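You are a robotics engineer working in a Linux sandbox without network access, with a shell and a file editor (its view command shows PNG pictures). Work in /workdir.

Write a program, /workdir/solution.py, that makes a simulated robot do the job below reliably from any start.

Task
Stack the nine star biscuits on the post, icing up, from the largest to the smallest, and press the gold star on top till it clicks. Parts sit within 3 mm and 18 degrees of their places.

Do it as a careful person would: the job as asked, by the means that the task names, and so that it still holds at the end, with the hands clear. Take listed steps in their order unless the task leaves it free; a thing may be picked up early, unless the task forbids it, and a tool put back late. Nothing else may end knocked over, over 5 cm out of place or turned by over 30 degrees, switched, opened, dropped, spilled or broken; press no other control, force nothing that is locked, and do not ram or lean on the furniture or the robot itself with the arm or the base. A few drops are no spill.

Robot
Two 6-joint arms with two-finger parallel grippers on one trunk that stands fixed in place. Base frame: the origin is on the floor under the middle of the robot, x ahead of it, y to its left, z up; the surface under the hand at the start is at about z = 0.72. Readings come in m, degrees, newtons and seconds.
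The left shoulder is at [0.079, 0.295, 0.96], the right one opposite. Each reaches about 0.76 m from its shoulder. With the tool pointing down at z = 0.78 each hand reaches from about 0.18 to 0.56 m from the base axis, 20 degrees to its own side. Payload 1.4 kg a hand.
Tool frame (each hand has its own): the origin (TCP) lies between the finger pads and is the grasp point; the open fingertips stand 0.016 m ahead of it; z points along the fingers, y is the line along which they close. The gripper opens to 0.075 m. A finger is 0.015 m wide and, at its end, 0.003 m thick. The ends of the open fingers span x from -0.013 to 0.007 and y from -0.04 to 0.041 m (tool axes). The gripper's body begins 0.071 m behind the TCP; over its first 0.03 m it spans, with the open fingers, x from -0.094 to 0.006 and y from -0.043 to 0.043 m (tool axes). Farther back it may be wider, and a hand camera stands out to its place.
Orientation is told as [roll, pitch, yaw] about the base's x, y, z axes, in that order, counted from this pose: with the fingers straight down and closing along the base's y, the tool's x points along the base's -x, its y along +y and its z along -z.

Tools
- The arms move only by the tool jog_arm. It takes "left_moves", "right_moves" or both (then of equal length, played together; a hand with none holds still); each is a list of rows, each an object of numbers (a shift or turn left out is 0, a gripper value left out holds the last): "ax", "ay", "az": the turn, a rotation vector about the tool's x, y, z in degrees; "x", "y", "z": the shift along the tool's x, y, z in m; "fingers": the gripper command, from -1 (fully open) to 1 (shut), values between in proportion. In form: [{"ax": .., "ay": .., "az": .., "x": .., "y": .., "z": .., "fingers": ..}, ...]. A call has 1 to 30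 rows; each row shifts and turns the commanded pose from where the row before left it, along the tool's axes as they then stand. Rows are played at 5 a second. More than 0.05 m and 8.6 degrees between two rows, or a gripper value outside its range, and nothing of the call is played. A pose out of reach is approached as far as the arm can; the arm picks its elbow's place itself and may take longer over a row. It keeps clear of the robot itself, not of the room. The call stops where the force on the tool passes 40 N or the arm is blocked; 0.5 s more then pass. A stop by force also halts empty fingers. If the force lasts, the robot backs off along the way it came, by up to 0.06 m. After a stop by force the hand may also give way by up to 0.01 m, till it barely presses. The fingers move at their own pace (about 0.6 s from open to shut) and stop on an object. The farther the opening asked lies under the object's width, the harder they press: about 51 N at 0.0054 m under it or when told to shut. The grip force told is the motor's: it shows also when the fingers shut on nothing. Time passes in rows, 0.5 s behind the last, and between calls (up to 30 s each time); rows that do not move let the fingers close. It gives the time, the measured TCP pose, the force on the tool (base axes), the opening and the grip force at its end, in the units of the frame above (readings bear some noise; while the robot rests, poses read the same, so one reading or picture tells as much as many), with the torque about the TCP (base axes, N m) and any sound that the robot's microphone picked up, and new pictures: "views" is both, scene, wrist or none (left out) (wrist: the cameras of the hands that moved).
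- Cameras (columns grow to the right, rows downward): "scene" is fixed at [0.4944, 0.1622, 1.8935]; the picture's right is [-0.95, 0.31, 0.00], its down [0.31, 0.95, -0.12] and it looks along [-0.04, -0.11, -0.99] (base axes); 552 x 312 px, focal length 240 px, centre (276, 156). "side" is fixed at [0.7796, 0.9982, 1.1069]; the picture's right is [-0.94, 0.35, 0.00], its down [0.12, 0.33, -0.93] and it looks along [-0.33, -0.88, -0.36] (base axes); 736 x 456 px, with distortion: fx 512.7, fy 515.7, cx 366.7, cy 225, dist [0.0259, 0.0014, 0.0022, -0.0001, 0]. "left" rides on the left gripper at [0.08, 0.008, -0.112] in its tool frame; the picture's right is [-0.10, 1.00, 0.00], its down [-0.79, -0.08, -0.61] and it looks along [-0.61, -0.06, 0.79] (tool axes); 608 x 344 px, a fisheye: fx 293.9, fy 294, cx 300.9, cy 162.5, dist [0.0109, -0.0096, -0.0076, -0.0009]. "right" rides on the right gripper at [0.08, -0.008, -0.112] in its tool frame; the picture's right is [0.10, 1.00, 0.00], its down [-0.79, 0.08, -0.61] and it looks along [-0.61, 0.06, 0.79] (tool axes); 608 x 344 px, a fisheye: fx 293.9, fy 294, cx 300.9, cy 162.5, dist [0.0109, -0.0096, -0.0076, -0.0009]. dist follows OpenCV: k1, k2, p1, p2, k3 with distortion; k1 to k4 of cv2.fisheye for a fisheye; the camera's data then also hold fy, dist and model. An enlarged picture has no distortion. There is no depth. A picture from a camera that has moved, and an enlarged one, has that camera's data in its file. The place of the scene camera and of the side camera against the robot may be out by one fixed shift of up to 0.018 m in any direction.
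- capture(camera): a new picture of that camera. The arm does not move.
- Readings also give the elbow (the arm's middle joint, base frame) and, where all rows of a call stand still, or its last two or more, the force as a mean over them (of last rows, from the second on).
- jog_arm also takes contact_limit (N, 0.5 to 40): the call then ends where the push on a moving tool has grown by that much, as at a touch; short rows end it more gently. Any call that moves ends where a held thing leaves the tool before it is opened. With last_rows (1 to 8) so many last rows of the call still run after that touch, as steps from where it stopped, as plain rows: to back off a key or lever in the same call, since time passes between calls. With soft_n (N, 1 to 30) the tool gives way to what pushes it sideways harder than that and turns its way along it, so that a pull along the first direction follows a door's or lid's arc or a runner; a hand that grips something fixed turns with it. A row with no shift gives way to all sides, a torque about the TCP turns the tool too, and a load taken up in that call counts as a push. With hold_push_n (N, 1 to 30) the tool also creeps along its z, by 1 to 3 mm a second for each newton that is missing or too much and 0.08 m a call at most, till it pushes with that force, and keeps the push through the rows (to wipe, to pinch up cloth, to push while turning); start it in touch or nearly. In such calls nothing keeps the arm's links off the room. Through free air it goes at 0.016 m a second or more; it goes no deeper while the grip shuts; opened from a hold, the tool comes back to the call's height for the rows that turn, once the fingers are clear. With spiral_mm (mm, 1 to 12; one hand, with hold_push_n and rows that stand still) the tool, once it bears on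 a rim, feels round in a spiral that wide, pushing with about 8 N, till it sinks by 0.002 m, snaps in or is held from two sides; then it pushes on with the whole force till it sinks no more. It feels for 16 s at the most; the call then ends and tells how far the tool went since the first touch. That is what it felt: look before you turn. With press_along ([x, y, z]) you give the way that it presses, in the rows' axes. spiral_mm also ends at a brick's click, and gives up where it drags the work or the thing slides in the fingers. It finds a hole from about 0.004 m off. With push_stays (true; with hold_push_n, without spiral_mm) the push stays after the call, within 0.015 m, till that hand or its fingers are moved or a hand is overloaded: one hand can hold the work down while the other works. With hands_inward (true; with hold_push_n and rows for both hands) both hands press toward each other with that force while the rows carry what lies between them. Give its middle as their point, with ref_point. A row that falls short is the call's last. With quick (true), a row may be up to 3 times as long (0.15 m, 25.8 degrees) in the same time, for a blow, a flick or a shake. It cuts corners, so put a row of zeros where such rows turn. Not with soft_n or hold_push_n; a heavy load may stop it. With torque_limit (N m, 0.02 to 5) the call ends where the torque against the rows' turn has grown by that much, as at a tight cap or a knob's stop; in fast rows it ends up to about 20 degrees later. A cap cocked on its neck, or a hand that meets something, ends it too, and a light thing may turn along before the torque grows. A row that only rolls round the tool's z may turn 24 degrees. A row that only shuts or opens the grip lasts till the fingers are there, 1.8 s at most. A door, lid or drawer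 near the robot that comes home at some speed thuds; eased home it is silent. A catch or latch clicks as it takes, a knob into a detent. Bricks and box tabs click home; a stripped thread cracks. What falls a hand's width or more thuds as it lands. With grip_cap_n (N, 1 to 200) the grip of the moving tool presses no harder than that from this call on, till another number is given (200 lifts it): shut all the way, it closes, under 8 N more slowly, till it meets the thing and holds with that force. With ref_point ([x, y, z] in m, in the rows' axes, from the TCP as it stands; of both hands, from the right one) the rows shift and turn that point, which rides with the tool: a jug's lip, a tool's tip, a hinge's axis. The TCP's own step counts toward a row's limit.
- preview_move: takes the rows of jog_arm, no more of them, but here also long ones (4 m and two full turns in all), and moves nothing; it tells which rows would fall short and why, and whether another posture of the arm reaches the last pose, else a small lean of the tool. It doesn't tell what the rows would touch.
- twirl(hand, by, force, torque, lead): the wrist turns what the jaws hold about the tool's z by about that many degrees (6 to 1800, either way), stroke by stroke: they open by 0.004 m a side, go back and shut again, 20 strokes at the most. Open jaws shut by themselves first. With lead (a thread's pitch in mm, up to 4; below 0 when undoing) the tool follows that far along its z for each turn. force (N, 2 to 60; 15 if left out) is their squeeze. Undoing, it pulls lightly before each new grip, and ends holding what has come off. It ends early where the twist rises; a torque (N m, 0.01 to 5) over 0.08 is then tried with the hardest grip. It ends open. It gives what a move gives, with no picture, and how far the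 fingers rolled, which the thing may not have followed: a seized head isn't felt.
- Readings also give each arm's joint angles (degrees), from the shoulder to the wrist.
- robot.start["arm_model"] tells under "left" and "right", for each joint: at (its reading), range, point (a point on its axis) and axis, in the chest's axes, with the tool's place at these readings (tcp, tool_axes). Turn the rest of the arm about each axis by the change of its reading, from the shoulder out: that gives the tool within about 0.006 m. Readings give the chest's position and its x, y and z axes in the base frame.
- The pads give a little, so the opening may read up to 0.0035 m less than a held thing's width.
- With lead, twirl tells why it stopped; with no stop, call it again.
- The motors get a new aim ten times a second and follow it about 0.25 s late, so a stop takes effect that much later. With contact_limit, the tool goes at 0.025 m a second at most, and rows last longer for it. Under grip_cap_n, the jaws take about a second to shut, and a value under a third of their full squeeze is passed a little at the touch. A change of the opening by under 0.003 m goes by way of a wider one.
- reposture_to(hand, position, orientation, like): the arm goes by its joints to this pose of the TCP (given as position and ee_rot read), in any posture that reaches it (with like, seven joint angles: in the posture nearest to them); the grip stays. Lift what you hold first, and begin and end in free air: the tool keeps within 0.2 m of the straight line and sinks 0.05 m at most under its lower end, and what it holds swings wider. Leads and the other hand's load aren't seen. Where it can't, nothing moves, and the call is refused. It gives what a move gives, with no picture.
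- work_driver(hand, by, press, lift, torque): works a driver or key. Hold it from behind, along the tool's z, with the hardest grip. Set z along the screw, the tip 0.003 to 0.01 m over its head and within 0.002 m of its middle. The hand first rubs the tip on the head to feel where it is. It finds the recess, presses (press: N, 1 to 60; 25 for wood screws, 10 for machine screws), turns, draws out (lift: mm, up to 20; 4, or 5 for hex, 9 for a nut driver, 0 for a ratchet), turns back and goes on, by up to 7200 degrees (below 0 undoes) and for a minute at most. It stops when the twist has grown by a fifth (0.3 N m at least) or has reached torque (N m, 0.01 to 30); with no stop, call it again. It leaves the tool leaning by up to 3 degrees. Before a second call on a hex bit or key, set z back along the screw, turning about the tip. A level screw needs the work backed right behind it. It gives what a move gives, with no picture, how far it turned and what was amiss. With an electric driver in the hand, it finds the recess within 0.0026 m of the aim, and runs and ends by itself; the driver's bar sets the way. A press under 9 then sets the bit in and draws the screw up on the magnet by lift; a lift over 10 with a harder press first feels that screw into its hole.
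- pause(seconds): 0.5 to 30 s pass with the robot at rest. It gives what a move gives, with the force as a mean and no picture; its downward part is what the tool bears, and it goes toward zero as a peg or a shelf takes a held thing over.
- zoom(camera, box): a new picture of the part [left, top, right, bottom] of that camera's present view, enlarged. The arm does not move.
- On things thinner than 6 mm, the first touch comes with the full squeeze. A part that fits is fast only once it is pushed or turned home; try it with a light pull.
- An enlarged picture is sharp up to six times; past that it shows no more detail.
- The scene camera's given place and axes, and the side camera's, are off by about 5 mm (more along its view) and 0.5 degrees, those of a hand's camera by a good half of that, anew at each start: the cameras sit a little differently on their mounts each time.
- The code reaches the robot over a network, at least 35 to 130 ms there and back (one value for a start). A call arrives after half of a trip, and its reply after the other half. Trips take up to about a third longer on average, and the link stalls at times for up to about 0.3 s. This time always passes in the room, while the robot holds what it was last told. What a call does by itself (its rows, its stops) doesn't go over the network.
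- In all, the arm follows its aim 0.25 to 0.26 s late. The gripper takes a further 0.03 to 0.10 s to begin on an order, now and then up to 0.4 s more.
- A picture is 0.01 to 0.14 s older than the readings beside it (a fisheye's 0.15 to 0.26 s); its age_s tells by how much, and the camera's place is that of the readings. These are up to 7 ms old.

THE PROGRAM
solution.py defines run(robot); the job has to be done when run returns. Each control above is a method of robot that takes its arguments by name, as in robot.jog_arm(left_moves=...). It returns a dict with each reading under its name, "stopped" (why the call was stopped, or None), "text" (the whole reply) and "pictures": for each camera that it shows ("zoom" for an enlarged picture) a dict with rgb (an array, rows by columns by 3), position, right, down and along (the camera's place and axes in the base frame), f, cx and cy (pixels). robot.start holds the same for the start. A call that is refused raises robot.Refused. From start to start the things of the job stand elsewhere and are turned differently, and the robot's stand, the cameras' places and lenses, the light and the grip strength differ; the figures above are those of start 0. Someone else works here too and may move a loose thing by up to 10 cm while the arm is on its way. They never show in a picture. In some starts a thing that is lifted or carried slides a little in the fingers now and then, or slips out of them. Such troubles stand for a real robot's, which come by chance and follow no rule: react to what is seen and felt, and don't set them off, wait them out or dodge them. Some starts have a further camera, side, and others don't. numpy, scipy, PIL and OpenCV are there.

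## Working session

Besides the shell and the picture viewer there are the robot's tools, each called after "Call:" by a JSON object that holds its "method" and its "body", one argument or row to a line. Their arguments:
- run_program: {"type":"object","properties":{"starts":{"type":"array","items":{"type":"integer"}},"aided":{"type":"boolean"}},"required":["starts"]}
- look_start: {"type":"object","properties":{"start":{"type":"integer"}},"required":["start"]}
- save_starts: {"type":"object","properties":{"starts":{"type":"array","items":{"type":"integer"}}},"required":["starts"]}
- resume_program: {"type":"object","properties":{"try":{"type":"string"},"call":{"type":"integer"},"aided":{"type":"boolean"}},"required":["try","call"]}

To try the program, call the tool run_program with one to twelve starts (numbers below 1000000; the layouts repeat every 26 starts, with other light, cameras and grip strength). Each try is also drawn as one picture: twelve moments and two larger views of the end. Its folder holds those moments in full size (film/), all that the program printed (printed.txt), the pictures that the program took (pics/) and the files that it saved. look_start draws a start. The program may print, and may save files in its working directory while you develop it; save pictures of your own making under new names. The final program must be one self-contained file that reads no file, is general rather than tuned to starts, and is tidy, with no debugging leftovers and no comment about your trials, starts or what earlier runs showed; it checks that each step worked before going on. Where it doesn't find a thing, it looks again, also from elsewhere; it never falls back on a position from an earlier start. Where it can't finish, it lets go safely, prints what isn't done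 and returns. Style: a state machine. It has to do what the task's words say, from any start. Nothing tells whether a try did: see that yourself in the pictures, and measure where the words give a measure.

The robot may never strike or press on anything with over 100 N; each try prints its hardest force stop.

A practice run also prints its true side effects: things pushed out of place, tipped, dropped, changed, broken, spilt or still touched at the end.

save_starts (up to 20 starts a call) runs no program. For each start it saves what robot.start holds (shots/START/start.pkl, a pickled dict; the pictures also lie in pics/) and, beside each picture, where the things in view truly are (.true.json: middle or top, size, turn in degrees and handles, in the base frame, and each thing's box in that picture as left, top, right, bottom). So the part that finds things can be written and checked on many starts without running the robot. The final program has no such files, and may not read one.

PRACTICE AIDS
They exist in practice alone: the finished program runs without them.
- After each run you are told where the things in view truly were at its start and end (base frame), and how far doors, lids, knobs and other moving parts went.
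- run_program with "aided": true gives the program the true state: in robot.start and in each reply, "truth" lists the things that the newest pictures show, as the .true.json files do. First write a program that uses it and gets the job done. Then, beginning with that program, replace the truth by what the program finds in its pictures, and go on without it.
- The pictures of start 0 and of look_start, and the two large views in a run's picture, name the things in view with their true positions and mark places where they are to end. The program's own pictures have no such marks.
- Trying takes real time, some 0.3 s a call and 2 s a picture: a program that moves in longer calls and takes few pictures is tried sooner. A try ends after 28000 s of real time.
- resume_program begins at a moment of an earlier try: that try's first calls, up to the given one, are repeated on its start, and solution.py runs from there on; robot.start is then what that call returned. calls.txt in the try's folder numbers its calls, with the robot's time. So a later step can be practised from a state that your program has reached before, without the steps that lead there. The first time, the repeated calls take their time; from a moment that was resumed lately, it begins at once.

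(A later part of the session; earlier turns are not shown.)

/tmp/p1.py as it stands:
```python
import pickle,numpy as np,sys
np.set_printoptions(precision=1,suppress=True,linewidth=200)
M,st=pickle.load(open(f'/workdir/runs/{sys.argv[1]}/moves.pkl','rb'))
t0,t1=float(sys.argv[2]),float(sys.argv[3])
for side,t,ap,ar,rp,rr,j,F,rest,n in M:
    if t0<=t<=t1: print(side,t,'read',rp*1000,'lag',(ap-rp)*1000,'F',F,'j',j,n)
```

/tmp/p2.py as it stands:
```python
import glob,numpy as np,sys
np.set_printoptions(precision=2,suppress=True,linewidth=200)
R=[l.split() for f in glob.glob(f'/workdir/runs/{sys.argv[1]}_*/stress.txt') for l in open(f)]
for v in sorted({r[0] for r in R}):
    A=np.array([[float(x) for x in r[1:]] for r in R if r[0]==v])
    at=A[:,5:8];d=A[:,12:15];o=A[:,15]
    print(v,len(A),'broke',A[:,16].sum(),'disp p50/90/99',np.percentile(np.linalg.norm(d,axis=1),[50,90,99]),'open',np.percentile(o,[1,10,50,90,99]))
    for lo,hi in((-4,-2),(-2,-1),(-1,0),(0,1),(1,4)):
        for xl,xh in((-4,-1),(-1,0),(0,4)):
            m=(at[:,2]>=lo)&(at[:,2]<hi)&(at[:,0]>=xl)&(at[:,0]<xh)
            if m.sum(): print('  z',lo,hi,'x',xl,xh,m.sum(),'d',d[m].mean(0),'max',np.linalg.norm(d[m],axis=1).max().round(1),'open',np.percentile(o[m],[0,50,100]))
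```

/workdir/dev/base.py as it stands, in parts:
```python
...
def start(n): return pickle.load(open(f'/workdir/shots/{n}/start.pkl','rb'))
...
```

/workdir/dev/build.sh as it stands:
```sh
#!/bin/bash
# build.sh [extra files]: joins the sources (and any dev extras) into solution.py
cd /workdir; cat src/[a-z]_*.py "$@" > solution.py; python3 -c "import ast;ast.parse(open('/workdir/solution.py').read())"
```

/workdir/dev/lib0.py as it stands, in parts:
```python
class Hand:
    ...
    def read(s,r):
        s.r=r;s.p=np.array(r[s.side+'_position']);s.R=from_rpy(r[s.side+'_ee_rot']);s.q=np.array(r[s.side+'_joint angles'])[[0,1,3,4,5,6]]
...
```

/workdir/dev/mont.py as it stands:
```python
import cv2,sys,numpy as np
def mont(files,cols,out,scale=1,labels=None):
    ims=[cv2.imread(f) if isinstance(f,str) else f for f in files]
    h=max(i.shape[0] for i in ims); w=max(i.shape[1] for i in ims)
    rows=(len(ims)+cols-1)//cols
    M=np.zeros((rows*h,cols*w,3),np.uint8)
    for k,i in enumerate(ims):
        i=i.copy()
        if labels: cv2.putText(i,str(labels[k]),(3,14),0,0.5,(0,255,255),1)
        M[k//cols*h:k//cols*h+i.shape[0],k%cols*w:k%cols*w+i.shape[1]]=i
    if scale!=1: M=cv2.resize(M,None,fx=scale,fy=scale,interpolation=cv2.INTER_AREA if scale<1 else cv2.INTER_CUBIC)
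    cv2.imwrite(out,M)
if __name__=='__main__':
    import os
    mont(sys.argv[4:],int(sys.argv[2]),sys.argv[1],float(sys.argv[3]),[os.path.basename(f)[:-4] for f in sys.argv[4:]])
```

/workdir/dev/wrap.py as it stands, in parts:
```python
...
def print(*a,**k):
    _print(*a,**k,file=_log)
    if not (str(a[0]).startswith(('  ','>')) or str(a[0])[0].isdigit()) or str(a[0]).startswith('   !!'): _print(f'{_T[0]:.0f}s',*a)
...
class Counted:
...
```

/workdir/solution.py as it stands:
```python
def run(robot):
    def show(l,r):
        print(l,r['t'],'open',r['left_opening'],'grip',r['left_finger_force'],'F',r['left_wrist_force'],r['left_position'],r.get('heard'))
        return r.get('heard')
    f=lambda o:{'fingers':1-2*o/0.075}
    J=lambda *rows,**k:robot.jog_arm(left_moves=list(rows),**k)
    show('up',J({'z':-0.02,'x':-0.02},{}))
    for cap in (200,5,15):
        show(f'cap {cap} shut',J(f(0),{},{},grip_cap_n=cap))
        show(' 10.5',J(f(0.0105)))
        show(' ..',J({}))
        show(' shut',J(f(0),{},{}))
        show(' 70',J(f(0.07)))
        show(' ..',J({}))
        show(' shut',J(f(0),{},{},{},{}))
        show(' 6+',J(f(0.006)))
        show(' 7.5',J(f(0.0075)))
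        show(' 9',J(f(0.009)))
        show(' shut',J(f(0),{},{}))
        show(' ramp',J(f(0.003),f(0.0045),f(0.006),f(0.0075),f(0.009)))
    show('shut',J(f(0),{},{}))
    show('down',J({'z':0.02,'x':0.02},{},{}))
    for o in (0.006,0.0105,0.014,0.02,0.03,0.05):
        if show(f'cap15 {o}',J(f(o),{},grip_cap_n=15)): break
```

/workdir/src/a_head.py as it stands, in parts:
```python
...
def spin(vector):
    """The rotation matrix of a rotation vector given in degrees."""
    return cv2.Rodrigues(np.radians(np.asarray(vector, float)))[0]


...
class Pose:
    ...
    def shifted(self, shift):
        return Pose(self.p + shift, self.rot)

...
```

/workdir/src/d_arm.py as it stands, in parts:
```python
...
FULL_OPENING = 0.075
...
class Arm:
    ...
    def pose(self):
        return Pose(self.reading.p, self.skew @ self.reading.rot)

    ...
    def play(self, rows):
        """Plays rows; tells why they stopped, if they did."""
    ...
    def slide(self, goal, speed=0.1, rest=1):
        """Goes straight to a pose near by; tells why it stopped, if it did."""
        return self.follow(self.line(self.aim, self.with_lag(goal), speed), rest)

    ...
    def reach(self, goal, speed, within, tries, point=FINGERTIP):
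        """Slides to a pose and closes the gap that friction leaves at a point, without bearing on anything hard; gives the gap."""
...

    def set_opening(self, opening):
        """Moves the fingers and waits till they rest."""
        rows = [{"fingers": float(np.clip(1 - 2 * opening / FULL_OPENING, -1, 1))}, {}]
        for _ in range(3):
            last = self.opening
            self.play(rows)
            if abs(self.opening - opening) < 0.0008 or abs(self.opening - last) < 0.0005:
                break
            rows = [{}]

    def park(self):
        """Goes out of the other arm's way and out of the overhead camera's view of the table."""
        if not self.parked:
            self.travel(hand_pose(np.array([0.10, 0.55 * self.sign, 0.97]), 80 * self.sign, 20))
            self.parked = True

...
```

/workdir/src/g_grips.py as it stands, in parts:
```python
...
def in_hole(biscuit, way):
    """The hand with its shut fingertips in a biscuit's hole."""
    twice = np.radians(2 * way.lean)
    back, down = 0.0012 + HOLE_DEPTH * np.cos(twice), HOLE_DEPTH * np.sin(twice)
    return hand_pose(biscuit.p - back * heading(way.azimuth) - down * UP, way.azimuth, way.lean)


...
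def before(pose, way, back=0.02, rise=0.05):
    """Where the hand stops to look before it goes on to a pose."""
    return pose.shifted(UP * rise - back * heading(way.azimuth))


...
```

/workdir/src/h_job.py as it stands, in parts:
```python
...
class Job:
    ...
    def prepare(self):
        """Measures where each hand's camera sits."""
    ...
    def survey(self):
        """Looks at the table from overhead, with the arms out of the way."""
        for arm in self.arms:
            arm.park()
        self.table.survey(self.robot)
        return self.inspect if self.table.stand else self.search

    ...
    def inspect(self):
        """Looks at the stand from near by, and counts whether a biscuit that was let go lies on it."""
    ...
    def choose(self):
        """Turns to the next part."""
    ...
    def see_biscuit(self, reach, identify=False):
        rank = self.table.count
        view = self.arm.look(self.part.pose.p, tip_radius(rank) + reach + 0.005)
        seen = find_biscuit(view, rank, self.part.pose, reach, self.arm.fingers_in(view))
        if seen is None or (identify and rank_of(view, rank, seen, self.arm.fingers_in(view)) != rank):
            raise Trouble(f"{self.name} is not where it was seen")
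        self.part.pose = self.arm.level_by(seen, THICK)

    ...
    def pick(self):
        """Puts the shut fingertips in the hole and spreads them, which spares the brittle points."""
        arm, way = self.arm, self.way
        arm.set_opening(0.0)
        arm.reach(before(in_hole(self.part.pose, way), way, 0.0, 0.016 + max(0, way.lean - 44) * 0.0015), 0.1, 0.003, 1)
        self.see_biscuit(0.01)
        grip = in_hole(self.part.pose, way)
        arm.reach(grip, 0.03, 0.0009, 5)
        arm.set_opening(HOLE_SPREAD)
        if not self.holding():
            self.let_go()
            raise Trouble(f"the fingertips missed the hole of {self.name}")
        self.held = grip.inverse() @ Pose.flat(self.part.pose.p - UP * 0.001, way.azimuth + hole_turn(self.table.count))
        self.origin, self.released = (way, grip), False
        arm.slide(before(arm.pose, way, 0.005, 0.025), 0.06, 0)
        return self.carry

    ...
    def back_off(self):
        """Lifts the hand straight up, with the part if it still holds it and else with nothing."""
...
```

Call:
{"method": "resume_program", "body": {
  "try": "039_start81",
  "call": 182
}}

```text
start 81: the program ran to its end; ended at 342 s after 45 calls; force stops 0; side effects: star biscuit7 is still touched; picture: runs/043_start81/film.png
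truly, at the start (base frame, m): iced star biscuit middle [0.556, -0.18, 0.73], turned -70.0 degrees; iced star biscuit middle [0.394, 0.379, 0.73], turned -38.0 degrees; iced star biscuit middle [0.422, 0.134, 0.73], turned 36.0 degrees; iced star biscuit middle [0.568, -0.332, 0.73], turned -43.0 degrees; iced star biscuit middle [0.356, -0.346, 0.726], turned -120.0 degrees; iced star biscuit middle [0.674, 0.022, 0.726], turned 40.0 degrees; iced star biscuit middle [0.475, 0.276, 0.73], turned -71.0 degrees; iced star biscuit middle [0.303, -0.09, 0.726], turned -120.0 degrees; iced star biscuit middle [0.332, 0.219, 0.73], turned -89.0 degrees; gold star finial middle [0.684, -0.49, 0.743], turned 171.0 degrees; baking sheet middle [0.416, 0.256, 0.724], turned -98.0 degrees; biscuit tree stand middle [0.47, -0.02, 0.79], turned -90.0 degrees; baking sheet middle [0.52, -0.295, 0.724], turned -90.0 degrees
truly, at the end (base frame, m): iced star biscuit middle [0.47, -0.02, 0.742], turned -31.0 degrees; iced star biscuit middle [0.47, -0.02, 0.754], turned -90.0 degrees; iced star biscuit middle [0.47, -0.02, 0.766], turned 30.0 degrees; iced star biscuit middle [0.47, -0.02, 0.778], turned -30.0 degrees; iced star biscuit middle [0.47, -0.02, 0.79], turned -90.0 degrees; iced star biscuit middle [0.47, -0.02, 0.802], turned 32.0 degrees; iced star biscuit middle [0.475, 0.274, 0.73], turned -72.0 degrees; iced star biscuit middle [0.303, -0.09, 0.726], turned -120.0 degrees; iced star biscuit middle [0.332, 0.219, 0.73], turned -89.0 degrees; gold star finial middle [0.684, -0.49, 0.743], turned 171.0 degrees; baking sheet middle [0.416, 0.256, 0.724], turned -98.0 degrees; biscuit tree stand middle [0.47, -0.02, 0.79], turned -90.0 degrees
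0.7, 0.6, -0.1] [0.4687, 0.2753, 0.7672] None
 .. 281.6 open 0.0099 grip 0.1 F [-0.4, 0.6, -0.2] [0.4687, 0.2753, 0.7672] None
 shut 283.0 open 0.0 grip 32.3 F [-0.7, 0.3, 0.8] [0.4687, 0.2758, 0.7672] None
 70 284.2 open 0.0702 grip 0.1 F [0.3, 1.5, -1.4] [0.4687, 0.2751, 0.7673] None
 .. 285.0 open 0.0702 grip 0.1 F [0.4, 0.1, -0.1] [0.4687, 0.2751, 0.7673] None
 shut 290.8 open 0.0 grip 44.3 F [1.0, -0.3, -0.2] [0.4688, 0.2755, 0.7674] None
 6+ 291.8 open 0.006 grip 0.0 F [0.1, -0.6, -1.2] [0.4688, 0.2755, 0.7674] None
 7.5 292.8 open 0.0081 grip 0.0 F [-0.1, 0.9, -1.0] [0.4688, 0.2755, 0.7674] None
 9 293.6 open 0.0081 grip 0.0 F [0.3, 0.0, -0.2] [0.4688, 0.2755, 0.7674] None
 shut 294.8 open 0.0 grip 0.1 F [0.0, 0.2, 0.4] [0.4688, 0.2755, 0.7674] None
 ramp 296.4 open 0.0081 grip 0.0 F [0.1, 0.6, -0.6] [0.4688, 0.275, 0.7675] None
cap 15 shut 297.6 open 0.0 grip 0.0 F [-0.7, 0.7, 1.2] [0.4688, 0.2752, 0.7675] None
 10.5 298.6 open 0.0099 grip 0.1 F [-0.2, 1.0, 0.1] [0.4689, 0.2753, 0.7675] None
 .. 299.4 open 0.0099 grip 0.0 F [1.0, -0.8, 0.4] [0.4689, 0.2753, 0.7675] None
 shut 300.8 open 0.0 grip 28.5 F [-0.7, 0.3, -0.3] [0.4689, 0.2751, 0.7675] None
 70 301.9 open 0.0699 grip 0.0 F [0.9, 0.2, -0.1] [0.4689, 0.2751, 0.7675] None
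 .. 302.7 open 0.0699 grip 0.2 F [1.1, 0.2, 0.1] [0.4689, 0.2751, 0.7675] None
 shut 308.3 open 0.0 grip 40.9 F [0.7, -0.9, -0.2] [0.4686, 0.2751, 0.7674] None
 6+ 309.3 open 0.006 grip 0.1 F [0.2, 0.5, 0.1] [0.4686, 0.2752, 0.7674] None
 7.5 310.1 open 0.0081 grip 0.0 F [-0.2, -0.4, -0.4] [0.4686, 0.2752, 0.7674] None
 9 310.9 open 0.0081 grip 0.1 F [-0.4, 0.6, 0.3] [0.4686, 0.2752, 0.7674] None
 shut 312.3 open 0.0 grip 0.1 F [0.3, -0.2, 0.7] [0.4686, 0.2752, 0.7675] None
 ramp 313.9 open 0.0075 grip 0.1 F [0.2, 0.1, -0.6] [0.4685, 0.2748, 0.7677] None
shut 315.2 open 0.0 grip 0.1 F [-0.1, -0.4, -0.4] [0.4685, 0.2749, 0.7677] None
down 316.4 open 0.0 grip 0.1 F [-0.2, 0.4, 1.3] [0.4674, 0.2747, 0.7448] None
cap15 0.006 317.6 open 0.006 grip 0.1 F [-1.8, 0.3, 0.3] [0.4679, 0.2744, 0.7451] None
cap15 0.0105 318.8 open 0.0066 grip 0.1 F [0.4, 0.1, 1.2] [0.4679, 0.2745, 0.7451] None
cap15 0.014 324.6 open 0.0069 grip 0.1 F [-0.4, -0.8, 1.3] [0.4679, 0.2747, 0.7447] None
cap15 0.02 330.4 open 0.0072 grip 0.0 F [-0.7, 0.9, 1.9] [0.4687, 0.2744, 0.7451] None
cap15 0.03 336.2 open 0.0072 grip 0.1 F [-0.1, 0.5, 2.3] [0.4689, 0.2747, 0.7452] None
cap15 0.05 342.3 open 0.0075 grip 0.1 F [-0.5, 0.5, 1.1] [0.4698, 0.2755, 0.7455] None
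```

```bash
cd /workdir; head -14 runs/043_start81/printed.txt; cat > dev/x5.py <<'E'
def fing(o): return {'fingers':float(1-2*o/FULL_OPENING)}
VARS={'three':[fing(0.0032),fing(0.0064),fing(0.0105),{}],'slow':[fing(0.0032),{},fing(0.0064),{},fing(0.0095),{}]}
def run(robot):
    rng=np.random.default_rng(int(robot.start['left_position'][0]*1e4))
    J=Job(Counted(robot));J.prepare();J.survey();J.inspect()
    out=open('stress.txt','w',buffering=1);tot={v:[0,0,0] for v in VARS};n=0
    allb=list(J.table.biscuits)
    for rank in (8,7,6):
        J.table.biscuits=list(allb);J.table.count=rank;J.tries=0
        try:
            J.part=min(allb,key=lambda p:abs(p.rank-rank));J.table.next_part=lambda:J.part
            s=J.choose()
            while s==J.approach: s=s()
            if s!=J.pick or J.way.lean>44: continue
            arm,way=J.arm,J.way;fr=spin(-UP*way.azimuth)
            arm.set_opening(0.0)
            for cyc in range(22 if rank==8 else 30):
                if n>=30: break
                n+=1
                arm.slide(before(in_hole(J.part.pose, way), way, 0.0, 0.016), 0.1)
                J.see_biscuit(0.01)
                g=in_hole(J.part.pose, way)
                off=np.array([rng.uniform(-1,1.2),rng.uniform(-1,1),rng.uniform(-2.5,0)])/1000
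                arm.heard=''
                arm.reach(g.shifted(fr.T@off),0.03,0.0009,2)
                pre=arm.heard
                v=list(VARS)[rng.integers(len(VARS))]
                p0=arm.pose.p;lag=fr@(arm.aim.p-arm.reading.p)*1000;at=fr@(arm.pose(FINGERTIP)-g(FINGERTIP))*1000;F=np.array(arm.reply[arm.side+'_wrist_force'])
                arm.play(VARS[v])
                broke='crash' in arm.heard
                _print(v,rank,way.lean,*np.round(off*1000,1),*np.round(at,1),*np.round(lag,1),F[2],*np.round(fr@(arm.pose.p-p0)*1000,1),round(arm.opening*1000,1),int(broke),int(bool(pre)),file=out)
                tot[v][0]+=1;tot[v][1]+=broke;tot[v][2]+=int(arm.pose.p[2]-p0[2]>0.005)
                arm.play([fing(0.0)])
                if broke: break
            arm.slide(arm.pose.shifted(UP*0.03))
        except Trouble as e:
            print('   trouble',e);J.back_off()
    print('result',tot)
E
dev/build.sh dev/wrap.py dev/x5.py
```

```text
up 263.7 open 0.0 grip 43.9 F [0.0, -0.6, -1.0] [0.4668, 0.2753, 0.7647] None
cap 200 shut 264.9 open 0.0 grip 43.4 F [-0.2, -0.3, -0.3] [0.4668, 0.2753, 0.7647] None
 10.5 266.2 open 0.0099 grip 0.0 F [-0.4, -0.6, -0.5] [0.4671, 0.2756, 0.7656] None
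 .. 267.0 open 0.0099 grip 0.2 F [0.3, 0.4, -0.6] [0.4671, 0.2756, 0.7656] None
 shut 268.4 open 0.0 grip 43.4 F [0.8, -0.1, 0.0] [0.4681, 0.2751, 0.7662] None
 70 269.6 open 0.0699 grip 0.1 F [0.1, 0.2, -0.2] [0.4679, 0.2752, 0.7667] None
 .. 270.4 open 0.0699 grip 0.2 F [0.1, 0.7, -0.3] [0.4678, 0.2753, 0.7666] None
 shut 272.4 open 0.0 grip 43.7 F [-0.3, -0.8, -0.3] [0.4675, 0.2753, 0.7665] None
 6+ 273.3 open 0.006 grip 0.1 F [-0.2, 1.1, -0.6] [0.4681, 0.2755, 0.7669] None
 7.5 274.6 open 0.0081 grip 0.1 F [-0.5, -0.4, 0.3] [0.4678, 0.2754, 0.7667] None
 9 275.4 open 0.0081 grip 0.0 F [-0.3, -0.1, 0.3] [0.4678, 0.2754, 0.7667] None
 shut 276.8 open 0.0 grip 43.9 F [-0.1, 0.4, 0.0] [0.4673, 0.2755, 0.7666] None
 ramp 278.6 open 0.0078 grip 0.0 F [0.0, 0.2, -0.1] [0.4687, 0.2754, 0.7672] None
cap 5 shut 279.8 open 0.0 grip 0.0 F [0.2, -0.3, -0.8] [0.4687, 0.2756, 0.7672] None
```

Call:
{"method": "run_program", "body": {
  "starts": [81,55,46,47,48,49,50,51]
}}

```text
start 81: the program ran to its end; ended at 323 s after 226 calls; force stops 0; side effects: none; picture: runs/044_start81/film.png
truly, at the start (base frame, m): iced star biscuit middle [0.556, -0.18, 0.73], turned -70.0 degrees; iced star biscuit middle [0.394, 0.379, 0.73], turned -38.0 degrees; iced star biscuit middle [0.422, 0.134, 0.73], turned 36.0 degrees; iced star biscuit middle [0.568, -0.332, 0.73], turned -43.0 degrees; iced star biscuit middle [0.356, -0.346, 0.726], turned -120.0 degrees; iced star biscuit middle [0.674, 0.022, 0.726], turned 40.0 degrees; iced star biscuit middle [0.475, 0.276, 0.73], turned -71.0 degrees; iced star biscuit middle [0.303, -0.09, 0.726], turned -120.0 degrees; iced star biscuit middle [0.332, 0.219, 0.73], turned -89.0 degrees; gold star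 finial middle [0.684, -0.49, 0.743], turned 171.0 degrees; baking sheet middle [0.416, 0.256, 0.724], turned -98.0 degrees; biscuit tree stand middle [0.47, -0.02, 0.79], turned -90.0 degrees; baking sheet middle [0.52, -0.295, 0.724], turned -90.0 degrees
truly, at the end (base frame, m): iced star biscuit middle [0.556, -0.18, 0.73], turned -70.0 degrees; iced star biscuit middle [0.394, 0.379, 0.73], turned -38.0 degrees; iced star biscuit middle [0.422, 0.134, 0.73], turned 36.0 degrees; iced star biscuit middle [0.568, -0.332, 0.73], turned -43.0 degrees; iced star biscuit middle [0.356, -0.346, 0.726], turned -120.0 degrees; iced star biscuit middle [0.674, 0.022, 0.726], turned 40.0 degrees; iced star biscuit middle [0.475, 0.276, 0.73], turned -71.0 degrees; iced star biscuit middle [0.309, -0.082, 0.726], turned -120.0 degrees; iced star biscuit middle [0.327, 0.211, 0.73], turned -89.0 degrees; gold star finial middle [0.684, -0.49, 0.743], turned 171.0 degrees; baking sheet middle [0.416, 0.256, 0.724], turned -98.0 degrees; biscuit tree stand middle [0.47, -0.02, 0.79], turned -90.0 degrees
323s result {'three': [16, 0, 0], 'slow': [14, 0, 0]}

start 55: the program ran to its end; ended at 324 s after 230 calls; force stops 0; side effects: none; picture: runs/044_start55/film.png
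truly, at the start (base frame, m): iced star biscuit middle [0.556, -0.18, 0.73], turned -70.0 degrees; iced star biscuit middle [0.394, 0.379, 0.73], turned -38.0 degrees; iced star biscuit middle [0.422, 0.134, 0.73], turned 36.0 degrees; iced star biscuit middle [0.568, -0.332, 0.73], turned -43.0 degrees; iced star biscuit middle [0.356, -0.346, 0.726], turned -120.0 degrees; iced star biscuit middle [0.674, 0.022, 0.726], turned 40.0 degrees; iced star biscuit middle [0.475, 0.276, 0.73], turned -71.0 degrees; iced star biscuit middle [0.303, -0.09, 0.726], turned -120.0 degrees; iced star biscuit middle [0.332, 0.219, 0.73], turned -89.0 degrees; gold star finial middle [0.684, -0.49, 0.743], turned 171.0 degrees; baking sheet middle [0.416, 0.256, 0.724], turned -98.0 degrees; biscuit tree stand middle [0.47, -0.02, 0.79], turned -90.0 degrees; baking sheet middle [0.52, -0.295, 0.724], turned -90.0 degrees
truly, at the end (base frame, m): iced star biscuit middle [0.556, -0.18, 0.73], turned -70.0 degrees; iced star biscuit middle [0.394, 0.379, 0.73], turned -38.0 degrees; iced star biscuit middle [0.422, 0.134, 0.73], turned 36.0 degrees; iced star biscuit middle [0.568, -0.332, 0.73], turned -43.0 degrees; iced star biscuit middle [0.356, -0.346, 0.726], turned -120.0 degrees; iced star biscuit middle [0.674, 0.022, 0.726], turned 40.0 degrees; iced star biscuit middle [0.475, 0.277, 0.73], turned -71.0 degrees; iced star biscuit middle [0.307, -0.078, 0.726], turned -120.0 degrees; iced star biscuit middle [0.326, 0.196, 0.73], turned -94.0 degrees; gold star finial middle [0.684, -0.49, 0.743], turned 171.0 degrees; baking sheet middle [0.416, 0.256, 0.724], turned -98.0 degrees; biscuit tree stand middle [0.47, -0.02, 0.79], turned -90.0 degrees
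324s result {'three': [18, 0, 0], 'slow': [12, 0, 0]}

start 46: the program ran to its end; ended at 348 s after 229 calls; force stops 0; side effects: none; picture: runs/044_start46/film.png
truly, at the start (base frame, m): iced star biscuit middle [0.47, -0.073, 0.73], turned -71.0 degrees; iced star biscuit middle [0.534, 0.481, 0.73], turned -35.0 degrees; iced star biscuit middle [0.6, 0.258, 0.73], turned -75.0 degrees; iced star biscuit middle [0.479, -0.225, 0.73], turned -44.0 degrees; iced star biscuit middle [0.378, -0.317, 0.73], turned -39.0 degrees; iced star biscuit middle [0.509, 0.352, 0.73], turned -71.0 degrees; iced star biscuit middle [0.621, 0.383, 0.73], turned -68.0 degrees; iced star biscuit middle [0.417, -0.484, 0.726], turned 110.0 degrees; iced star biscuit middle [0.345, 0.19, 0.726], turned -47.0 degrees; gold star finial middle [0.625, -0.379, 0.743], turned 21.0 degrees; baking sheet middle [0.432, -0.188, 0.724], turned -91.0 degrees; cake pillar middle [0.445, -0.845, 0.794], turned -90.0 degrees; cake pillar middle [0.445, -0.895, 0.794], turned -90.0 degrees
truly, at the end (base frame, m): iced star biscuit middle [0.47, -0.073, 0.73], turned -71.0 degrees; iced star biscuit middle [0.534, 0.481, 0.73], turned -35.0 degrees; iced star biscuit middle [0.6, 0.258, 0.73], turned -75.0 degrees; iced star biscuit middle [0.479, -0.225, 0.73], turned -44.0 degrees; iced star biscuit middle [0.378, -0.317, 0.73], turned -39.0 degrees; iced star biscuit middle [0.509, 0.352, 0.73], turned -71.0 degrees; iced star biscuit middle [0.621, 0.383, 0.73], turned -68.0 degrees; iced star biscuit middle [0.426, -0.486, 0.726], turned 111.0 degrees; iced star biscuit middle [0.388, 0.157, 0.726], turned -48.0 degrees; gold star finial middle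 [0.625, -0.379, 0.743], turned 21.0 degrees; baking sheet middle [0.564, 0.359, 0.724], turned -94.0 degrees; biscuit tree stand middle [0.47, 0.08, 0.79], turned -90.0 degrees
348s result {'three': [17, 0, 0], 'slow': [13, 0, 0]}

start 47: the program ran to its end; ended at 328 s after 233 calls; force stops 0; side effects: none; picture: runs/044_start47/film.png
truly, at the start (base frame, m): iced star biscuit middle [0.471, -0.188, 0.73], turned -50.0 degrees; iced star biscuit middle [0.519, 0.418, 0.73], turned -149.0 degrees; iced star biscuit middle [0.629, 0.198, 0.73], turned -66.0 degrees; iced star biscuit middle [0.535, -0.326, 0.73], turned -22.0 degrees; iced star biscuit middle [0.474, -0.448, 0.73], turned -18.0 degrees; iced star biscuit middle [0.524, 0.276, 0.73], turned -62.0 degrees; iced star biscuit middle [0.306, 0.025, 0.726], turned 179.0 degrees; iced star biscuit middle [0.353, -0.196, 0.73], turned -174.0 degrees; iced star biscuit middle [0.649, 0.003, 0.726], turned 175.0 degrees; gold star finial middle [0.449, -0.33, 0.747], turned -17.0 degrees; baking sheet middle [0.477, -0.308, 0.724], turned -70.0 degrees; biscuit tree stand middle [0.52, -0.02, 0.79], turned -90.0 degrees; baking sheet middle [0.578, 0.292, 0.724], turned -85.0 degrees
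truly, at the end (base frame, m): iced star biscuit middle [0.471, -0.188, 0.73], turned -50.0 degrees; iced star biscuit middle [0.519, 0.418, 0.73], turned -149.0 degrees; iced star biscuit middle [0.629, 0.198, 0.73], turned -66.0 degrees; iced star biscuit middle [0.535, -0.326, 0.73], turned -22.0 degrees; iced star biscuit middle [0.474, -0.448, 0.73], turned -18.0 degrees; iced star biscuit middle [0.524, 0.276, 0.73], turned -62.0 degrees; iced star biscuit middle [0.306, 0.025, 0.726], turned 179.0 degrees; iced star biscuit middle [0.355, -0.194, 0.73], turned -175.0 degrees; iced star biscuit middle [0.645, 0.001, 0.726], turned 176.0 degrees; gold star finial middle [0.449, -0.33, 0.747], turned -17.0 degrees; biscuit tree stand middle [0.52, -0.02, 0.79], turned -90.0 degrees; baking sheet middle [0.578, 0.292, 0.724], turned -85.0 degrees; baking sheet middle [0.477, -0.308, 0.724], turned -70.0 degrees
328s result {'three': [10, 0, 0], 'slow': [20, 0, 0]}

start 48: the program ran to its end; ended at 310 s after 233 calls; force stops 0; side effects: none; picture: runs/044_start48/film.png
truly, at the start (base frame, m): iced star biscuit middle [0.641, 0.034, 0.726], turned 141.0 degrees; iced star biscuit middle [0.439, 0.513, 0.73], turned -24.0 degrees; iced star biscuit middle [0.545, 0.306, 0.73], turned -65.0 degrees; iced star biscuit middle [0.588, -0.184, 0.73], turned 84.0 degrees; iced star biscuit middle [0.494, -0.362, 0.73], turned -37.0 degrees; iced star biscuit middle [0.438, 0.381, 0.73], turned -60.0 degrees; iced star biscuit middle [0.543, 0.433, 0.73], turned -57.0 degrees; iced star biscuit middle [0.356, -0.069, 0.726], turned 1.0 degrees; iced star biscuit middle [0.671, 0.2, 0.726], turned -22.0 degrees; gold star finial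 middle [0.317, -0.236, 0.743], turned -132.0 degrees; biscuit tree stand middle [0.47, 0.08, 0.79], turned -90.0 degrees; baking sheet middle [0.491, 0.399, 0.724], turned -84.0 degrees; baking sheet middle [0.544, -0.231, 0.724], turned -89.0 degrees
truly, at the end (base frame, m): iced star biscuit middle [0.641, 0.034, 0.726], turned 141.0 degrees; iced star biscuit middle [0.439, 0.513, 0.73], turned -24.0 degrees; iced star biscuit middle [0.545, 0.306, 0.73], turned -65.0 degrees; iced star biscuit middle [0.588, -0.184, 0.73], turned 84.0 degrees; iced star biscuit middle [0.494, -0.362, 0.73], turned -37.0 degrees; iced star biscuit middle [0.438, 0.381, 0.73], turned -60.0 degrees; iced star biscuit middle [0.52, 0.484, 0.73], turned -57.0 degrees; iced star biscuit middle [0.362, -0.078, 0.726], turned 0.0 degrees; iced star biscuit middle [0.656, 0.192, 0.726], turned -22.0 degrees; gold star finial middle [0.317, -0.236, 0.743], turned -132.0 degrees; baking sheet middle [0.491, 0.399, 0.724], turned -84.0 degrees; biscuit tree stand middle [0.47, 0.08, 0.79], turned -90.0 degrees
310s result {'three': [16, 0, 0], 'slow': [14, 0, 0]}

start 49: the program ran to its end; ended at 314 s after 237 calls; force stops 0; side effects: none; picture: runs/044_start49/film.png
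truly, at the start (base frame, m): iced star biscuit middle [0.467, -0.084, 0.73], turned 153.0 degrees; iced star biscuit middle [0.434, 0.526, 0.73], turned -27.0 degrees; iced star biscuit middle [0.529, 0.314, 0.73], turned -68.0 degrees; iced star biscuit middle [0.568, -0.232, 0.73], turned -43.0 degrees; iced star biscuit middle [0.468, -0.325, 0.73], turned -38.0 degrees; iced star biscuit middle [0.623, 0.135, 0.726], turned 130.0 degrees; iced star biscuit middle [0.534, 0.44, 0.73], turned -60.0 degrees; iced star biscuit middle [0.288, -0.191, 0.726], turned 64.0 degrees; iced star biscuit middle [0.668, 0.245, 0.726], turned -90.0 degrees; gold star finial middle [0.681, -0.275, 0.743], turned 128.0 degrees; biscuit tree stand middle [0.47, 0.08, 0.79], turned -90.0 degrees; baking sheet middle [0.48, 0.409, 0.724], turned -87.0 degrees; baking sheet middle [0.52, -0.195, 0.724], turned -90.0 degrees; cake pillar middle [0.445, -0.845, 0.794], turned -90.0 degrees
truly, at the end (base frame, m): iced star biscuit middle [0.467, -0.084, 0.73], turned 153.0 degrees; iced star biscuit middle [0.434, 0.526, 0.73], turned -27.0 degrees; iced star biscuit middle [0.529, 0.314, 0.73], turned -68.0 degrees; iced star biscuit middle [0.568, -0.232, 0.73], turned -43.0 degrees; iced star biscuit middle [0.468, -0.325, 0.73], turned -38.0 degrees; iced star biscuit middle [0.623, 0.135, 0.726], turned 130.0 degrees; iced star biscuit middle [0.534, 0.44, 0.73], turned -60.0 degrees; iced star biscuit middle [0.287, -0.192, 0.726], turned 63.0 degrees; iced star biscuit middle [0.652, 0.233, 0.726], turned -91.0 degrees; gold star finial middle [0.681, -0.275, 0.743], turned 128.0 degrees; baking sheet middle [0.48, 0.409, 0.724], turned -87.0 degrees; biscuit tree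 stand middle [0.47, 0.08, 0.79], turned -90.0 degrees
314s result {'three': [11, 0, 0], 'slow': [19, 0, 0]}

start 50: the program ran to its end; ended at 294 s after 228 calls; force stops 0; side effects: none; picture: runs/044_start50/film.png
truly, at the start (base frame, m): iced star biscuit middle [0.497, -0.088, 0.73], turned 89.0 degrees; iced star biscuit middle [0.481, 0.474, 0.73], turned -31.0 degrees; iced star biscuit middle [0.563, 0.257, 0.73], turned -71.0 degrees; iced star biscuit middle [0.416, -0.29, 0.73], turned 174.0 degrees; iced star biscuit middle [0.295, -0.333, 0.726], turned -42.0 degrees; iced star biscuit middle [0.346, 0.245, 0.726], turned 75.0 degrees; iced star biscuit middle [0.596, 0.379, 0.73], turned -90.0 degrees; iced star biscuit middle [0.383, -0.193, 0.73], turned -67.0 degrees; iced star biscuit middle [0.596, 0.106, 0.726], turned -43.0 degrees; gold star finial middle [0.605, -0.438, 0.743], turned -39.0 degrees; biscuit tree stand middle [0.47, 0.08, 0.79], turned -90.0 degrees; baking sheet middle [0.446, -0.214, 0.724], turned -89.0 degrees; baking sheet middle [0.52, 0.355, 0.724], turned -90.0 degrees
truly, at the end (base frame, m): iced star biscuit middle [0.497, -0.088, 0.73], turned 89.0 degrees; iced star biscuit middle [0.481, 0.474, 0.73], turned -31.0 degrees; iced star biscuit middle [0.563, 0.257, 0.73], turned -71.0 degrees; iced star biscuit middle [0.416, -0.29, 0.73], turned 174.0 degrees; iced star biscuit middle [0.295, -0.333, 0.726], turned -42.0 degrees; iced star biscuit middle [0.346, 0.245, 0.726], turned 75.0 degrees; iced star biscuit middle [0.596, 0.379, 0.73], turned -90.0 degrees; iced star biscuit middle [0.38, -0.191, 0.73], turned -66.0 degrees; iced star biscuit middle [0.591,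 0.106, 0.726], turned -42.0 degrees; gold star finial middle [0.605, -0.438, 0.743], turned -39.0 degrees; baking sheet middle [0.52, 0.355, 0.724], turned -90.0 degrees; biscuit tree stand middle [0.47, 0.08, 0.79], turned -90.0 degrees
294s result {'three': [9, 0, 0], 'slow': [21, 0, 0]}

start 51: the program ran to its end; ended at 314 s after 224 calls; force stops 0; side effects: none; picture: runs/044_start51/film.png
truly, at the start (base frame, m): iced star biscuit middle [0.689, 0.036, 0.726], turned -57.0 degrees; iced star biscuit middle [0.517, 0.472, 0.73], turned -25.0 degrees; iced star biscuit middle [0.62, 0.264, 0.73], turned -65.0 degrees; iced star biscuit middle [0.474, -0.182, 0.73], turned -158.0 degrees; iced star biscuit middle [0.534, -0.32, 0.73], turned 45.0 degrees; iced star biscuit middle [0.33, 0.181, 0.726], turned 114.0 degrees; iced star biscuit middle [0.619, 0.391, 0.73], turned -58.0 degrees; iced star biscuit middle [0.324, -0.193, 0.726], turned -100.0 degrees; iced star biscuit middle [0.514, 0.206, 0.73], turned -78.0 degrees; gold star finial middle [0.548, -0.46, 0.743], turned -36.0 degrees; biscuit tree stand middle [0.47, 0.08, 0.79], turned -90.0 degrees; baking sheet middle [0.567, 0.358, 0.724], turned -84.0 degrees; baking sheet middle [0.531, -0.203, 0.724], turned -92.0 degrees
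truly, at the end (base frame, m): iced star biscuit middle [0.689, 0.036, 0.726], turned -57.0 degrees; iced star biscuit middle [0.517, 0.472, 0.73], turned -25.0 degrees; iced star biscuit middle [0.62, 0.264, 0.73], turned -65.0 degrees; iced star biscuit middle [0.474, -0.182, 0.73], turned -158.0 degrees; iced star biscuit middle [0.534, -0.32, 0.73], turned 45.0 degrees; iced star biscuit middle [0.33, 0.181, 0.726], turned 114.0 degrees; iced star biscuit middle [0.619, 0.391, 0.73], turned -58.0 degrees; iced star biscuit middle [0.324, -0.188, 0.726], turned -101.0 degrees; iced star biscuit middle [0.535, 0.195, 0.73], turned -80.0 degrees; gold star finial middle [0.548, -0.46, 0.743], turned -36.0 degrees; baking sheet middle [0.567, 0.358, 0.724], turned -84.0 degrees; biscuit tree stand middle [0.47, 0.08, 0.79], turned -90.0 degrees
314s result {'three': [19, 0, 0], 'slow': [11, 0, 0]}
```

```bash
cd /workdir; python3 /tmp/p2.py 044; awk '$17>7.05 || $17<6.15 {print FILENAME, $0}' runs/044_*/stress.txt | cut -c6-; grep -h trouble runs/044_*/log.txt; cat runs/044_*/stress.txt | awk '{print $2}' | sort | uniq -c; tail -3 solution.py
```

```text
slow 124 broke 0.0 disp p50/90/99 [2.63 3.72 4.08] open [6.   6.1  6.4  6.6  7.21]
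  z -4 -2 x 0 4 2 d [0.45 0.3  2.05] max 2.7 open [6.2  6.35 6.5 ]
  z -2 -1 x -4 -1 2 d [ 1.7 -0.5  2.4] max 3.7 open [6.5 6.6 6.7]
  z -2 -1 x -1 0 18 d [2.16 0.14 2.02] max 3.8 open [6.   6.45 7.3 ]
  z -2 -1 x 0 4 37 d [1.68 0.05 1.85] max 5.3 open [6.  6.3 6.8]
  z -1 0 x -4 -1 9 d [ 1.98 -0.12  1.18] max 3.8 open [6.  6.4 6.5]
  z -1 0 x -1 0 16 d [2.15 0.08 1.43] max 4.1 open [6.1 6.5 6.9]
  z -1 0 x 0 4 30 d [1.73 0.05 1.28] max 3.9 open [6.1 6.3 7.6]
  z 0 1 x -4 -1 2 d [0.6  0.05 0.35] max 1.0 open [6.4 6.4 6.4]
  z 0 1 x -1 0 2 d [0.9 0.3 1. ] max 2.3 open [6.2 6.2 6.2]
  z 0 1 x 0 4 6 d [ 0.5  -0.63  0.02] max 2.9 open [6.1  6.45 6.7 ]
three 116 broke 0.0 disp p50/90/99 [2.59 3.62 4.41] open [6.3  6.4  6.5  6.65 6.97]
  z -4 -2 x 0 4 2 d [1.9  1.   2.15] max 4.1 open [6.5  6.65 6.8 ]
  z -2 -1 x -4 -1 2 d [1.6  0.8  1.25] max 2.4 open [6.4  6.45 6.5 ]
  z -2 -1 x -1 0 12 d [2.39 0.15 1.98] max 4.0 open [6.3 6.5 6.8]
  z -2 -1 x 0 4 32 d [ 1.82 -0.18  1.94] max 4.9 open [6.3 6.5 6.8]
  z -1 0 x -4 -1 5 d [2.36 0.22 1.48] max 4.0 open [6.4 6.4 6.5]
  z -1 0 x -1 0 14 d [1.71 0.33 1.26] max 3.0 open [6.4 6.5 6.6]
  z -1 0 x 0 4 34 d [ 1.65 -0.05  1.25] max 4.4 open [6.3 6.5 6.8]
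  z 0 1 x -1 0 5 d [ 1.32 -0.26  0.6 ] max 3.0 open [6.3 6.5 7.2]
  z 0 1 x 0 4 7 d [ 0.84 -0.23  0.21] max 1.9 open [6.5 6.5 6.7]
  z 1 4 x -1 0 1 d [-0.3 -0.2 -0.9] max 1.0 open [6.7 6.7 6.7]
  z 1 4 x 0 4 1 d [-1.2  1.1 -2.1] max 2.7 open [7. 7. 7.]
044_start46/stress.txt slow 8 42 0.0 -0.9 -0.4 0.6 -0.7 0.1 -0.4 -1.2 -0.9 0.1 1.3 -0.8 0.5 6.1 0 0
044_start46/stress.txt slow 8 42 0.5 0.6 -0.6 1.2 -0.4 -0.6 1.7 0.6 -0.3 0.4 2.6 1.6 1.4 6.1 0 0
044_start46/stress.txt slow 8 42 0.1 0.1 -0.2 0.5 0.1 -0.7 -1.5 -1.3 -1.7 -0.4 1.3 0.5 1.5 6.1 0 0
044_start46/stress.txt slow 8 42 1.0 -0.5 -2.0 1.2 -0.1 -1.0 -0.9 0.3 -2.6 -0.1 2.5 1.0 1.6 6.1 0 0
044_start47/stress.txt slow 8 42 0.5 -0.4 -0.5 -0.8 1.1 -1.7 -0.5 -1.2 3.0 -0.2 1.2 -0.4 3.6 7.3 0 0
044_start48/stress.txt slow 8 42 -0.5 0.9 -2.0 0.7 1.0 -1.2 -5.3 -1.5 -7.1 1.4 1.8 0.2 2.1 6.1 0 0
044_start48/stress.txt slow 8 42 0.6 0.7 -0.9 -0.4 0.4 -1.7 -0.3 1.2 -3.1 -0.5 2.3 0.6 1.3 6.1 0 0
044_start48/stress.txt slow 8 42 -0.3 -0.4 -2.3 0.2 0.1 -1.6 -4.4 -1.0 -7.9 0.1 2.0 0.8 1.9 6.1 0 0
044_start48/stress.txt slow 8 42 -0.7 0.0 -1.1 0.5 0.9 -0.2 -1.5 0.5 -3.7 -1.2 1.1 0.8 0.5 7.6 0 0
044_start48/stress.txt slow 7 42 0.4 -0.6 -1.4 0.7 -0.6 -0.4 -4.6 -1.6 -4.9 -0.4 1.7 -0.2 1.3 6.1 0 0
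044_start49/stress.txt slow 8 42 0.1 -0.7 -1.5 1.2 -0.0 -1.4 -6.0 -3.4 -6.3 1.1 0.0 -0.2 2.1 6.1 0 0
044_start49/stress.txt slow 8 42 -0.1 -0.1 -1.4 -0.4 -1.0 -1.5 -1.2 0.3 -5.1 1.1 2.8 1.3 1.4 6.1 0 0
044_start49/stress.txt slow 8 42 -0.5 -0.1 -1.3 0.1 0.2 -1.4 -2.8 -0.6 -3.6 -0.2 2.3 1.5 1.8 6.1 0 0
044_start50/stress.txt slow 8 42 -0.1 0.4 -2.4 1.5 1.0 -1.3 -6.8 -3.4 -7.7 1.4 1.9 0.0 2.0 6.0 0 0
044_start50/stress.txt slow 8 42 -0.4 -0.8 -1.7 0.2 -0.8 -1.6 -3.4 -2.2 -4.9 0.0 2.2 1.5 2.0 6.0 0 0
044_start50/stress.txt slow 7 42 -0.8 -0.3 -0.1 -1.2 -0.2 -0.2 -1.5 -3.6 -4.7 -0.1 2.3 0.0 0.7 6.0 0 0
044_start51/stress.txt three 8 42 -0.3 -0.5 -0.1 -0.3 -0.0 0.3 0.2 0.2 -1.3 0.0 2.3 -0.4 1.3 7.2 0 0
044_start55/stress.txt slow 8 42 0.7 0.6 -1.8 0.7 0.9 -1.2 -1.6 2.1 -5.6 0.5 1.5 -0.6 1.5 6.1 0 0
044_start55/stress.txt slow 8 42 -0.2 -0.9 -1.8 0.4 -0.8 -1.0 -4.9 2.1 -8.1 0.4 0.9 -0.6 1.3 6.1 0 0
044_start55/stress.txt slow 8 42 0.2 0.7 -1.5 0.1 0.4 -1.0 -1.7 -0.1 -4.4 0.8 2.0 -1.5 1.6 6.1 0 0
044_start55/stress.txt slow 7 42 1.2 0.6 -1.8 2.2 -0.3 -1.3 -4.8 1.9 -3.2 0.5 1.6 0.3 1.9 6.1 0 0
044_start55/stress.txt slow 7 42 -0.3 0.6 -1.2 -0.3 0.4 -0.8 -1.0 2.4 -1.9 1.2 3.5 0.7 1.6 6.1 0 0
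044_start81/stress.txt slow 8 42 -0.0 0.1 -0.9 -0.7 0.5 -1.3 -1.8 0.4 -4.6 0.6 2.0 -1.4 1.4 6.0 0 0
     64 7
    176 8
        except Trouble as e:
            print('   trouble',e);J.back_off()
    print('result',tot)
```

```bash
cd /workdir; python3 - <<'E'
import re
p='src/d_arm.py';s=open(p).read()
old=s[s.index('    def set_opening(self, opening):'):s.index('    def park(self):')]
new='''    def set_opening(self, *steps):
        """Moves the fingers through some openings and waits till they rest."""
        rows = [{"fingers": float(np.clip(1 - 2 * opening / FULL_OPENING, -1, 1))} for opening in steps] + [{}]
        for _ in range(3):
            last = self.opening
            self.play(rows)
            if abs(self.opening - steps[-1]) < 0.0008 or abs(self.opening - last) < 0.0005:
                break
            rows = [{}]

'''
open(p,'w').write(s.replace(old,new))
p='src/h_job.py';s=open(p).read()
s=s.replace('''        """Puts the shut fingertips in the hole and spreads them, which spares the brittle points."""''','''        """Puts the shut fingertips in the hole, which spares the brittle points, and spreads them by steps while they centre."""''')
s=s.replace("arm.set_opening(HOLE_SPREAD)","arm.set_opening(0.0032, 0.0064, HOLE_SPREAD)")
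open(p,'w').write(s)
E
cat > solution.py <<'E'
import cv2
def run(robot):
    def show(l,r):
        print(l,r['t'],'open',r['right_opening'],'F',r['right_wrist_force'],r['right_moment'],r['right_position'],r['right_ee_rot'],r['right_joint angles'],r.get('heard'))
    show('start',robot.start)
    r=robot.zoom(camera='right',box=[220,130,380,260]);cv2.imwrite('a.png',r['pictures']['zoom']['rgb'][...,::-1])
    for c in ('side','scene'):
        try:
            r=robot.capture(camera=c);p=r['pictures'][c]
            import numpy as np
            q=np.array([0.69,-0.45,0.75])-p['position'];u=p['cx']+p['f']*(q@p['right'])/(q@p['along']);v=p['cy']+p['f']*(q@p['down'])/(q@p['along'])
            r=robot.zoom(camera=c,box=[int(u-50),int(max(0,v-35)),int(u+50),int(max(0,v-35))+70]);cv2.imwrite(c+'.png',r['pictures']['zoom']['rgb'][...,::-1])
        except robot.Refused as e: print(e)
    for t in r['truth']: print(t['name'],t['centre'],t.get('tilt'),t.get('size'))
    f=lambda o:{'fingers':1-2*o/0.075}
    show('a',robot.jog_arm(right_moves=[f(0.0032),f(0.0064),f(0.0105),{}]))
    r=robot.zoom(camera='right',box=[220,130,380,260]);cv2.imwrite('b.png',r['pictures']['zoom']['rgb'][...,::-1])
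E
python3 /tmp/p1.py 039_start28 300 322
```

```text
right 300.5 read [ 735.4 -463.   764.1] lag [-2.1 -0.1 -0.8] F [-0.9, 0.8, -0.2] j [-13.   75.6  53.5  -8.6 101.8  38.1] 1
right 302.2 read [ 726.7 -459.5  808.8] lag [-0.9 -0.9  5.1] F [0.5, 0.1, -0.5] j [-12.8  67.5  58.5  -4.3 101.9  38.2] 4
right 303.2 read [ 731.3 -461.   819.8] lag [ 2.1 -1.4  8. ] F [0.2, 0.3, -0.9] j [-12.8  67.1  57.6  -4.5 102.   37.8] 1
right 307.9 read [ 718.2 -457.8  817.1] lag [ 1.4 -1.3  5. ] F [-1.8, 0.9, -0.4] j [-14.8  66.9  54.2   3.4  82.2  -9.6] 13
right 311.2 read [ 739.7 -461.   789.1] lag [3.1 1.  4.9] F [-2.9, 0.4, 0.0] j [-14.6  77.1  40.9   5.3  82.2  -9.6] 4
right 312.5 read [ 744.3 -460.3  793.6] lag [1.1 1.  1.7] F [-0.7, 0.8, -0.1] j [-14.5  77.2  40.6   4.1  82.   -9.6] 1
right 314.8 read [ 748.7 -461.2  767.9] lag [-1.6  2.2 -1.7] F [-5.4, 0.3, 1.1] j [-14.4  82.9  34.7   4.5  82.1  -9.6] 5
right 316.0 read [ 747.5 -460.3  764. ] lag [-5.   3.5 -5.3] F [2.9, -1.7, 1.9] j [-14.4  83.7  33.6   5.5  82.1  -9.5] 1
right 317.2 read [ 745.5 -459.   764.3] lag [-3.8  2.9 -5.5] F [-3.2, 0.5, 0.0] j [-14.3  83.1  34.3   6.1  82.1  -9.5] 1
right 318.4 read [ 746.4 -459.5  764.2] lag [-4.3  2.3 -6.8] F [2.3, -0.7, 0.2] j [-14.3  83.6  33.3   6.4  82.2  -9.6] 1
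```

Call:
{"method": "resume_program", "body": {
  "try": "039_start28",
  "call": 196,
  "aided": true
}}

```text
start 28: the program ran to its end; ended at 321 s after 7 calls; force stops 0; side effects: star biscuit4 is still touched; picture: runs/045_start28/film.png
truly, at the start (base frame, m): iced star biscuit middle [0.673, -0.073, 0.726], turned -47.0 degrees; iced star biscuit middle [0.545, 0.36, 0.73], turned -32.0 degrees; iced star biscuit middle [0.548, 0.108, 0.73], turned 163.0 degrees; iced star biscuit middle [0.767, -0.49, 0.726], turned -10.0 degrees; iced star biscuit middle [0.289, -0.311, 0.726], turned -123.0 degrees; iced star biscuit middle [0.319, 0.024, 0.726], turned -96.0 degrees; iced star biscuit middle [0.591, 0.225, 0.73], turned 102.0 degrees; iced star biscuit middle [0.518, -0.222, 0.73], turned -109.0 degrees; iced star biscuit middle [0.399, 0.158, 0.726], turned 34.0 degrees; gold star finial middle [0.535, -0.448, 0.747], turned -31.0 degrees; biscuit tree stand middle [0.52, -0.07, 0.79], turned -90.0 degrees; baking sheet middle [0.582, 0.241, 0.724], turned -91.0 degrees; baking sheet middle [0.594, -0.357, 0.724], turned -83.0 degrees
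truly, at the end (base frame, m): iced star biscuit middle [0.52, -0.07, 0.742], turned -31.0 degrees; iced star biscuit middle [0.52, -0.07, 0.754], turned -89.0 degrees; iced star biscuit middle [0.52, -0.07, 0.766], turned 148.0 degrees; iced star biscuit middle [0.75, -0.455, 0.726], turned 7.0 degrees; iced star biscuit middle [0.289, -0.311, 0.726], turned -123.0 degrees; iced star biscuit middle [0.319, 0.024, 0.726], turned -96.0 degrees; iced star biscuit middle [0.591, 0.225, 0.73], turned 102.0 degrees; iced star biscuit middle [0.516, -0.221, 0.73], turned -111.0 degrees; iced star biscuit middle [0.399, 0.158, 0.726], turned 34.0 degrees; gold star finial middle [0.528, -0.447, 0.747], turned -32.0 degrees; baking sheet middle [0.588, -0.357, 0.724], turned -84.0 degrees; biscuit tree stand middle [0.52, -0.07, 0.79], turned -90.0 degrees
start 318.4 open 0.0 F [1.9, -0.4, 1.2] [0.0, 0.02, 0.0] [0.7465, -0.4595, 0.7642] [-6.8, -56.8, 3.1] [-14.3, 83.6, 0.0, 33.3, 6.4, 82.2, -9.6] None
iced star biscuit [0.52, -0.07, 0.742] 0 [0.116, 0.102, 0.012]
iced star biscuit [0.52, -0.07, 0.754] 0 [0.094, 0.108, 0.012]
iced star biscuit [0.52, -0.07, 0.766] 0 [0.099, 0.087, 0.012]
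iced star biscuit [0.749, -0.455, 0.726] 0 [0.08, 0.091, 0.012]
iced star biscuit [0.289, -0.311, 0.726] 0 [0.083, 0.073, 0.012]
iced star biscuit [0.319, 0.024, 0.726] 0 [0.066, 0.074, 0.012]
iced star biscuit [0.591, 0.225, 0.73] 0 [0.066, 0.058, 0.012]
iced star biscuit [0.516, -0.221, 0.73] 0 [0.051, 0.058, 0.012]
iced star biscuit [0.399, 0.158, 0.726] 0 [0.05, 0.044, 0.012]
gold star finial [0.529, -0.447, 0.747] 0 [0.038, 0.022, 0.045]
baking sheet [0.589, -0.357, 0.724] 0 [0.38, 0.22, 0.009]
biscuit tree stand [0.52, -0.07, 0.79] 0 [0.112, 0.112, 0.14]
a 320.7 open 0.0109 F [1.3, -0.8, 1.3] [0.02, 0.06, -0.03] [0.7497, -0.4602, 0.7676] [-7.5, -58.1, 3.6] [-14.3, 83.3, 0.0, 34.1, 4.5, 82.2, -9.4] None
```

```bash
cd /workdir; r=runs/045_start28; ls $r; python3 dev/mont.py dev/m.png 2 1.0 $r/a.png $r/b.png $r/scene.png $(ls $r/side.png 2>/dev/null)
```

```text
a.png
b.png
calls.txt
film
film.png
pics
printed.txt
scene.png
side.png
solution.py
```

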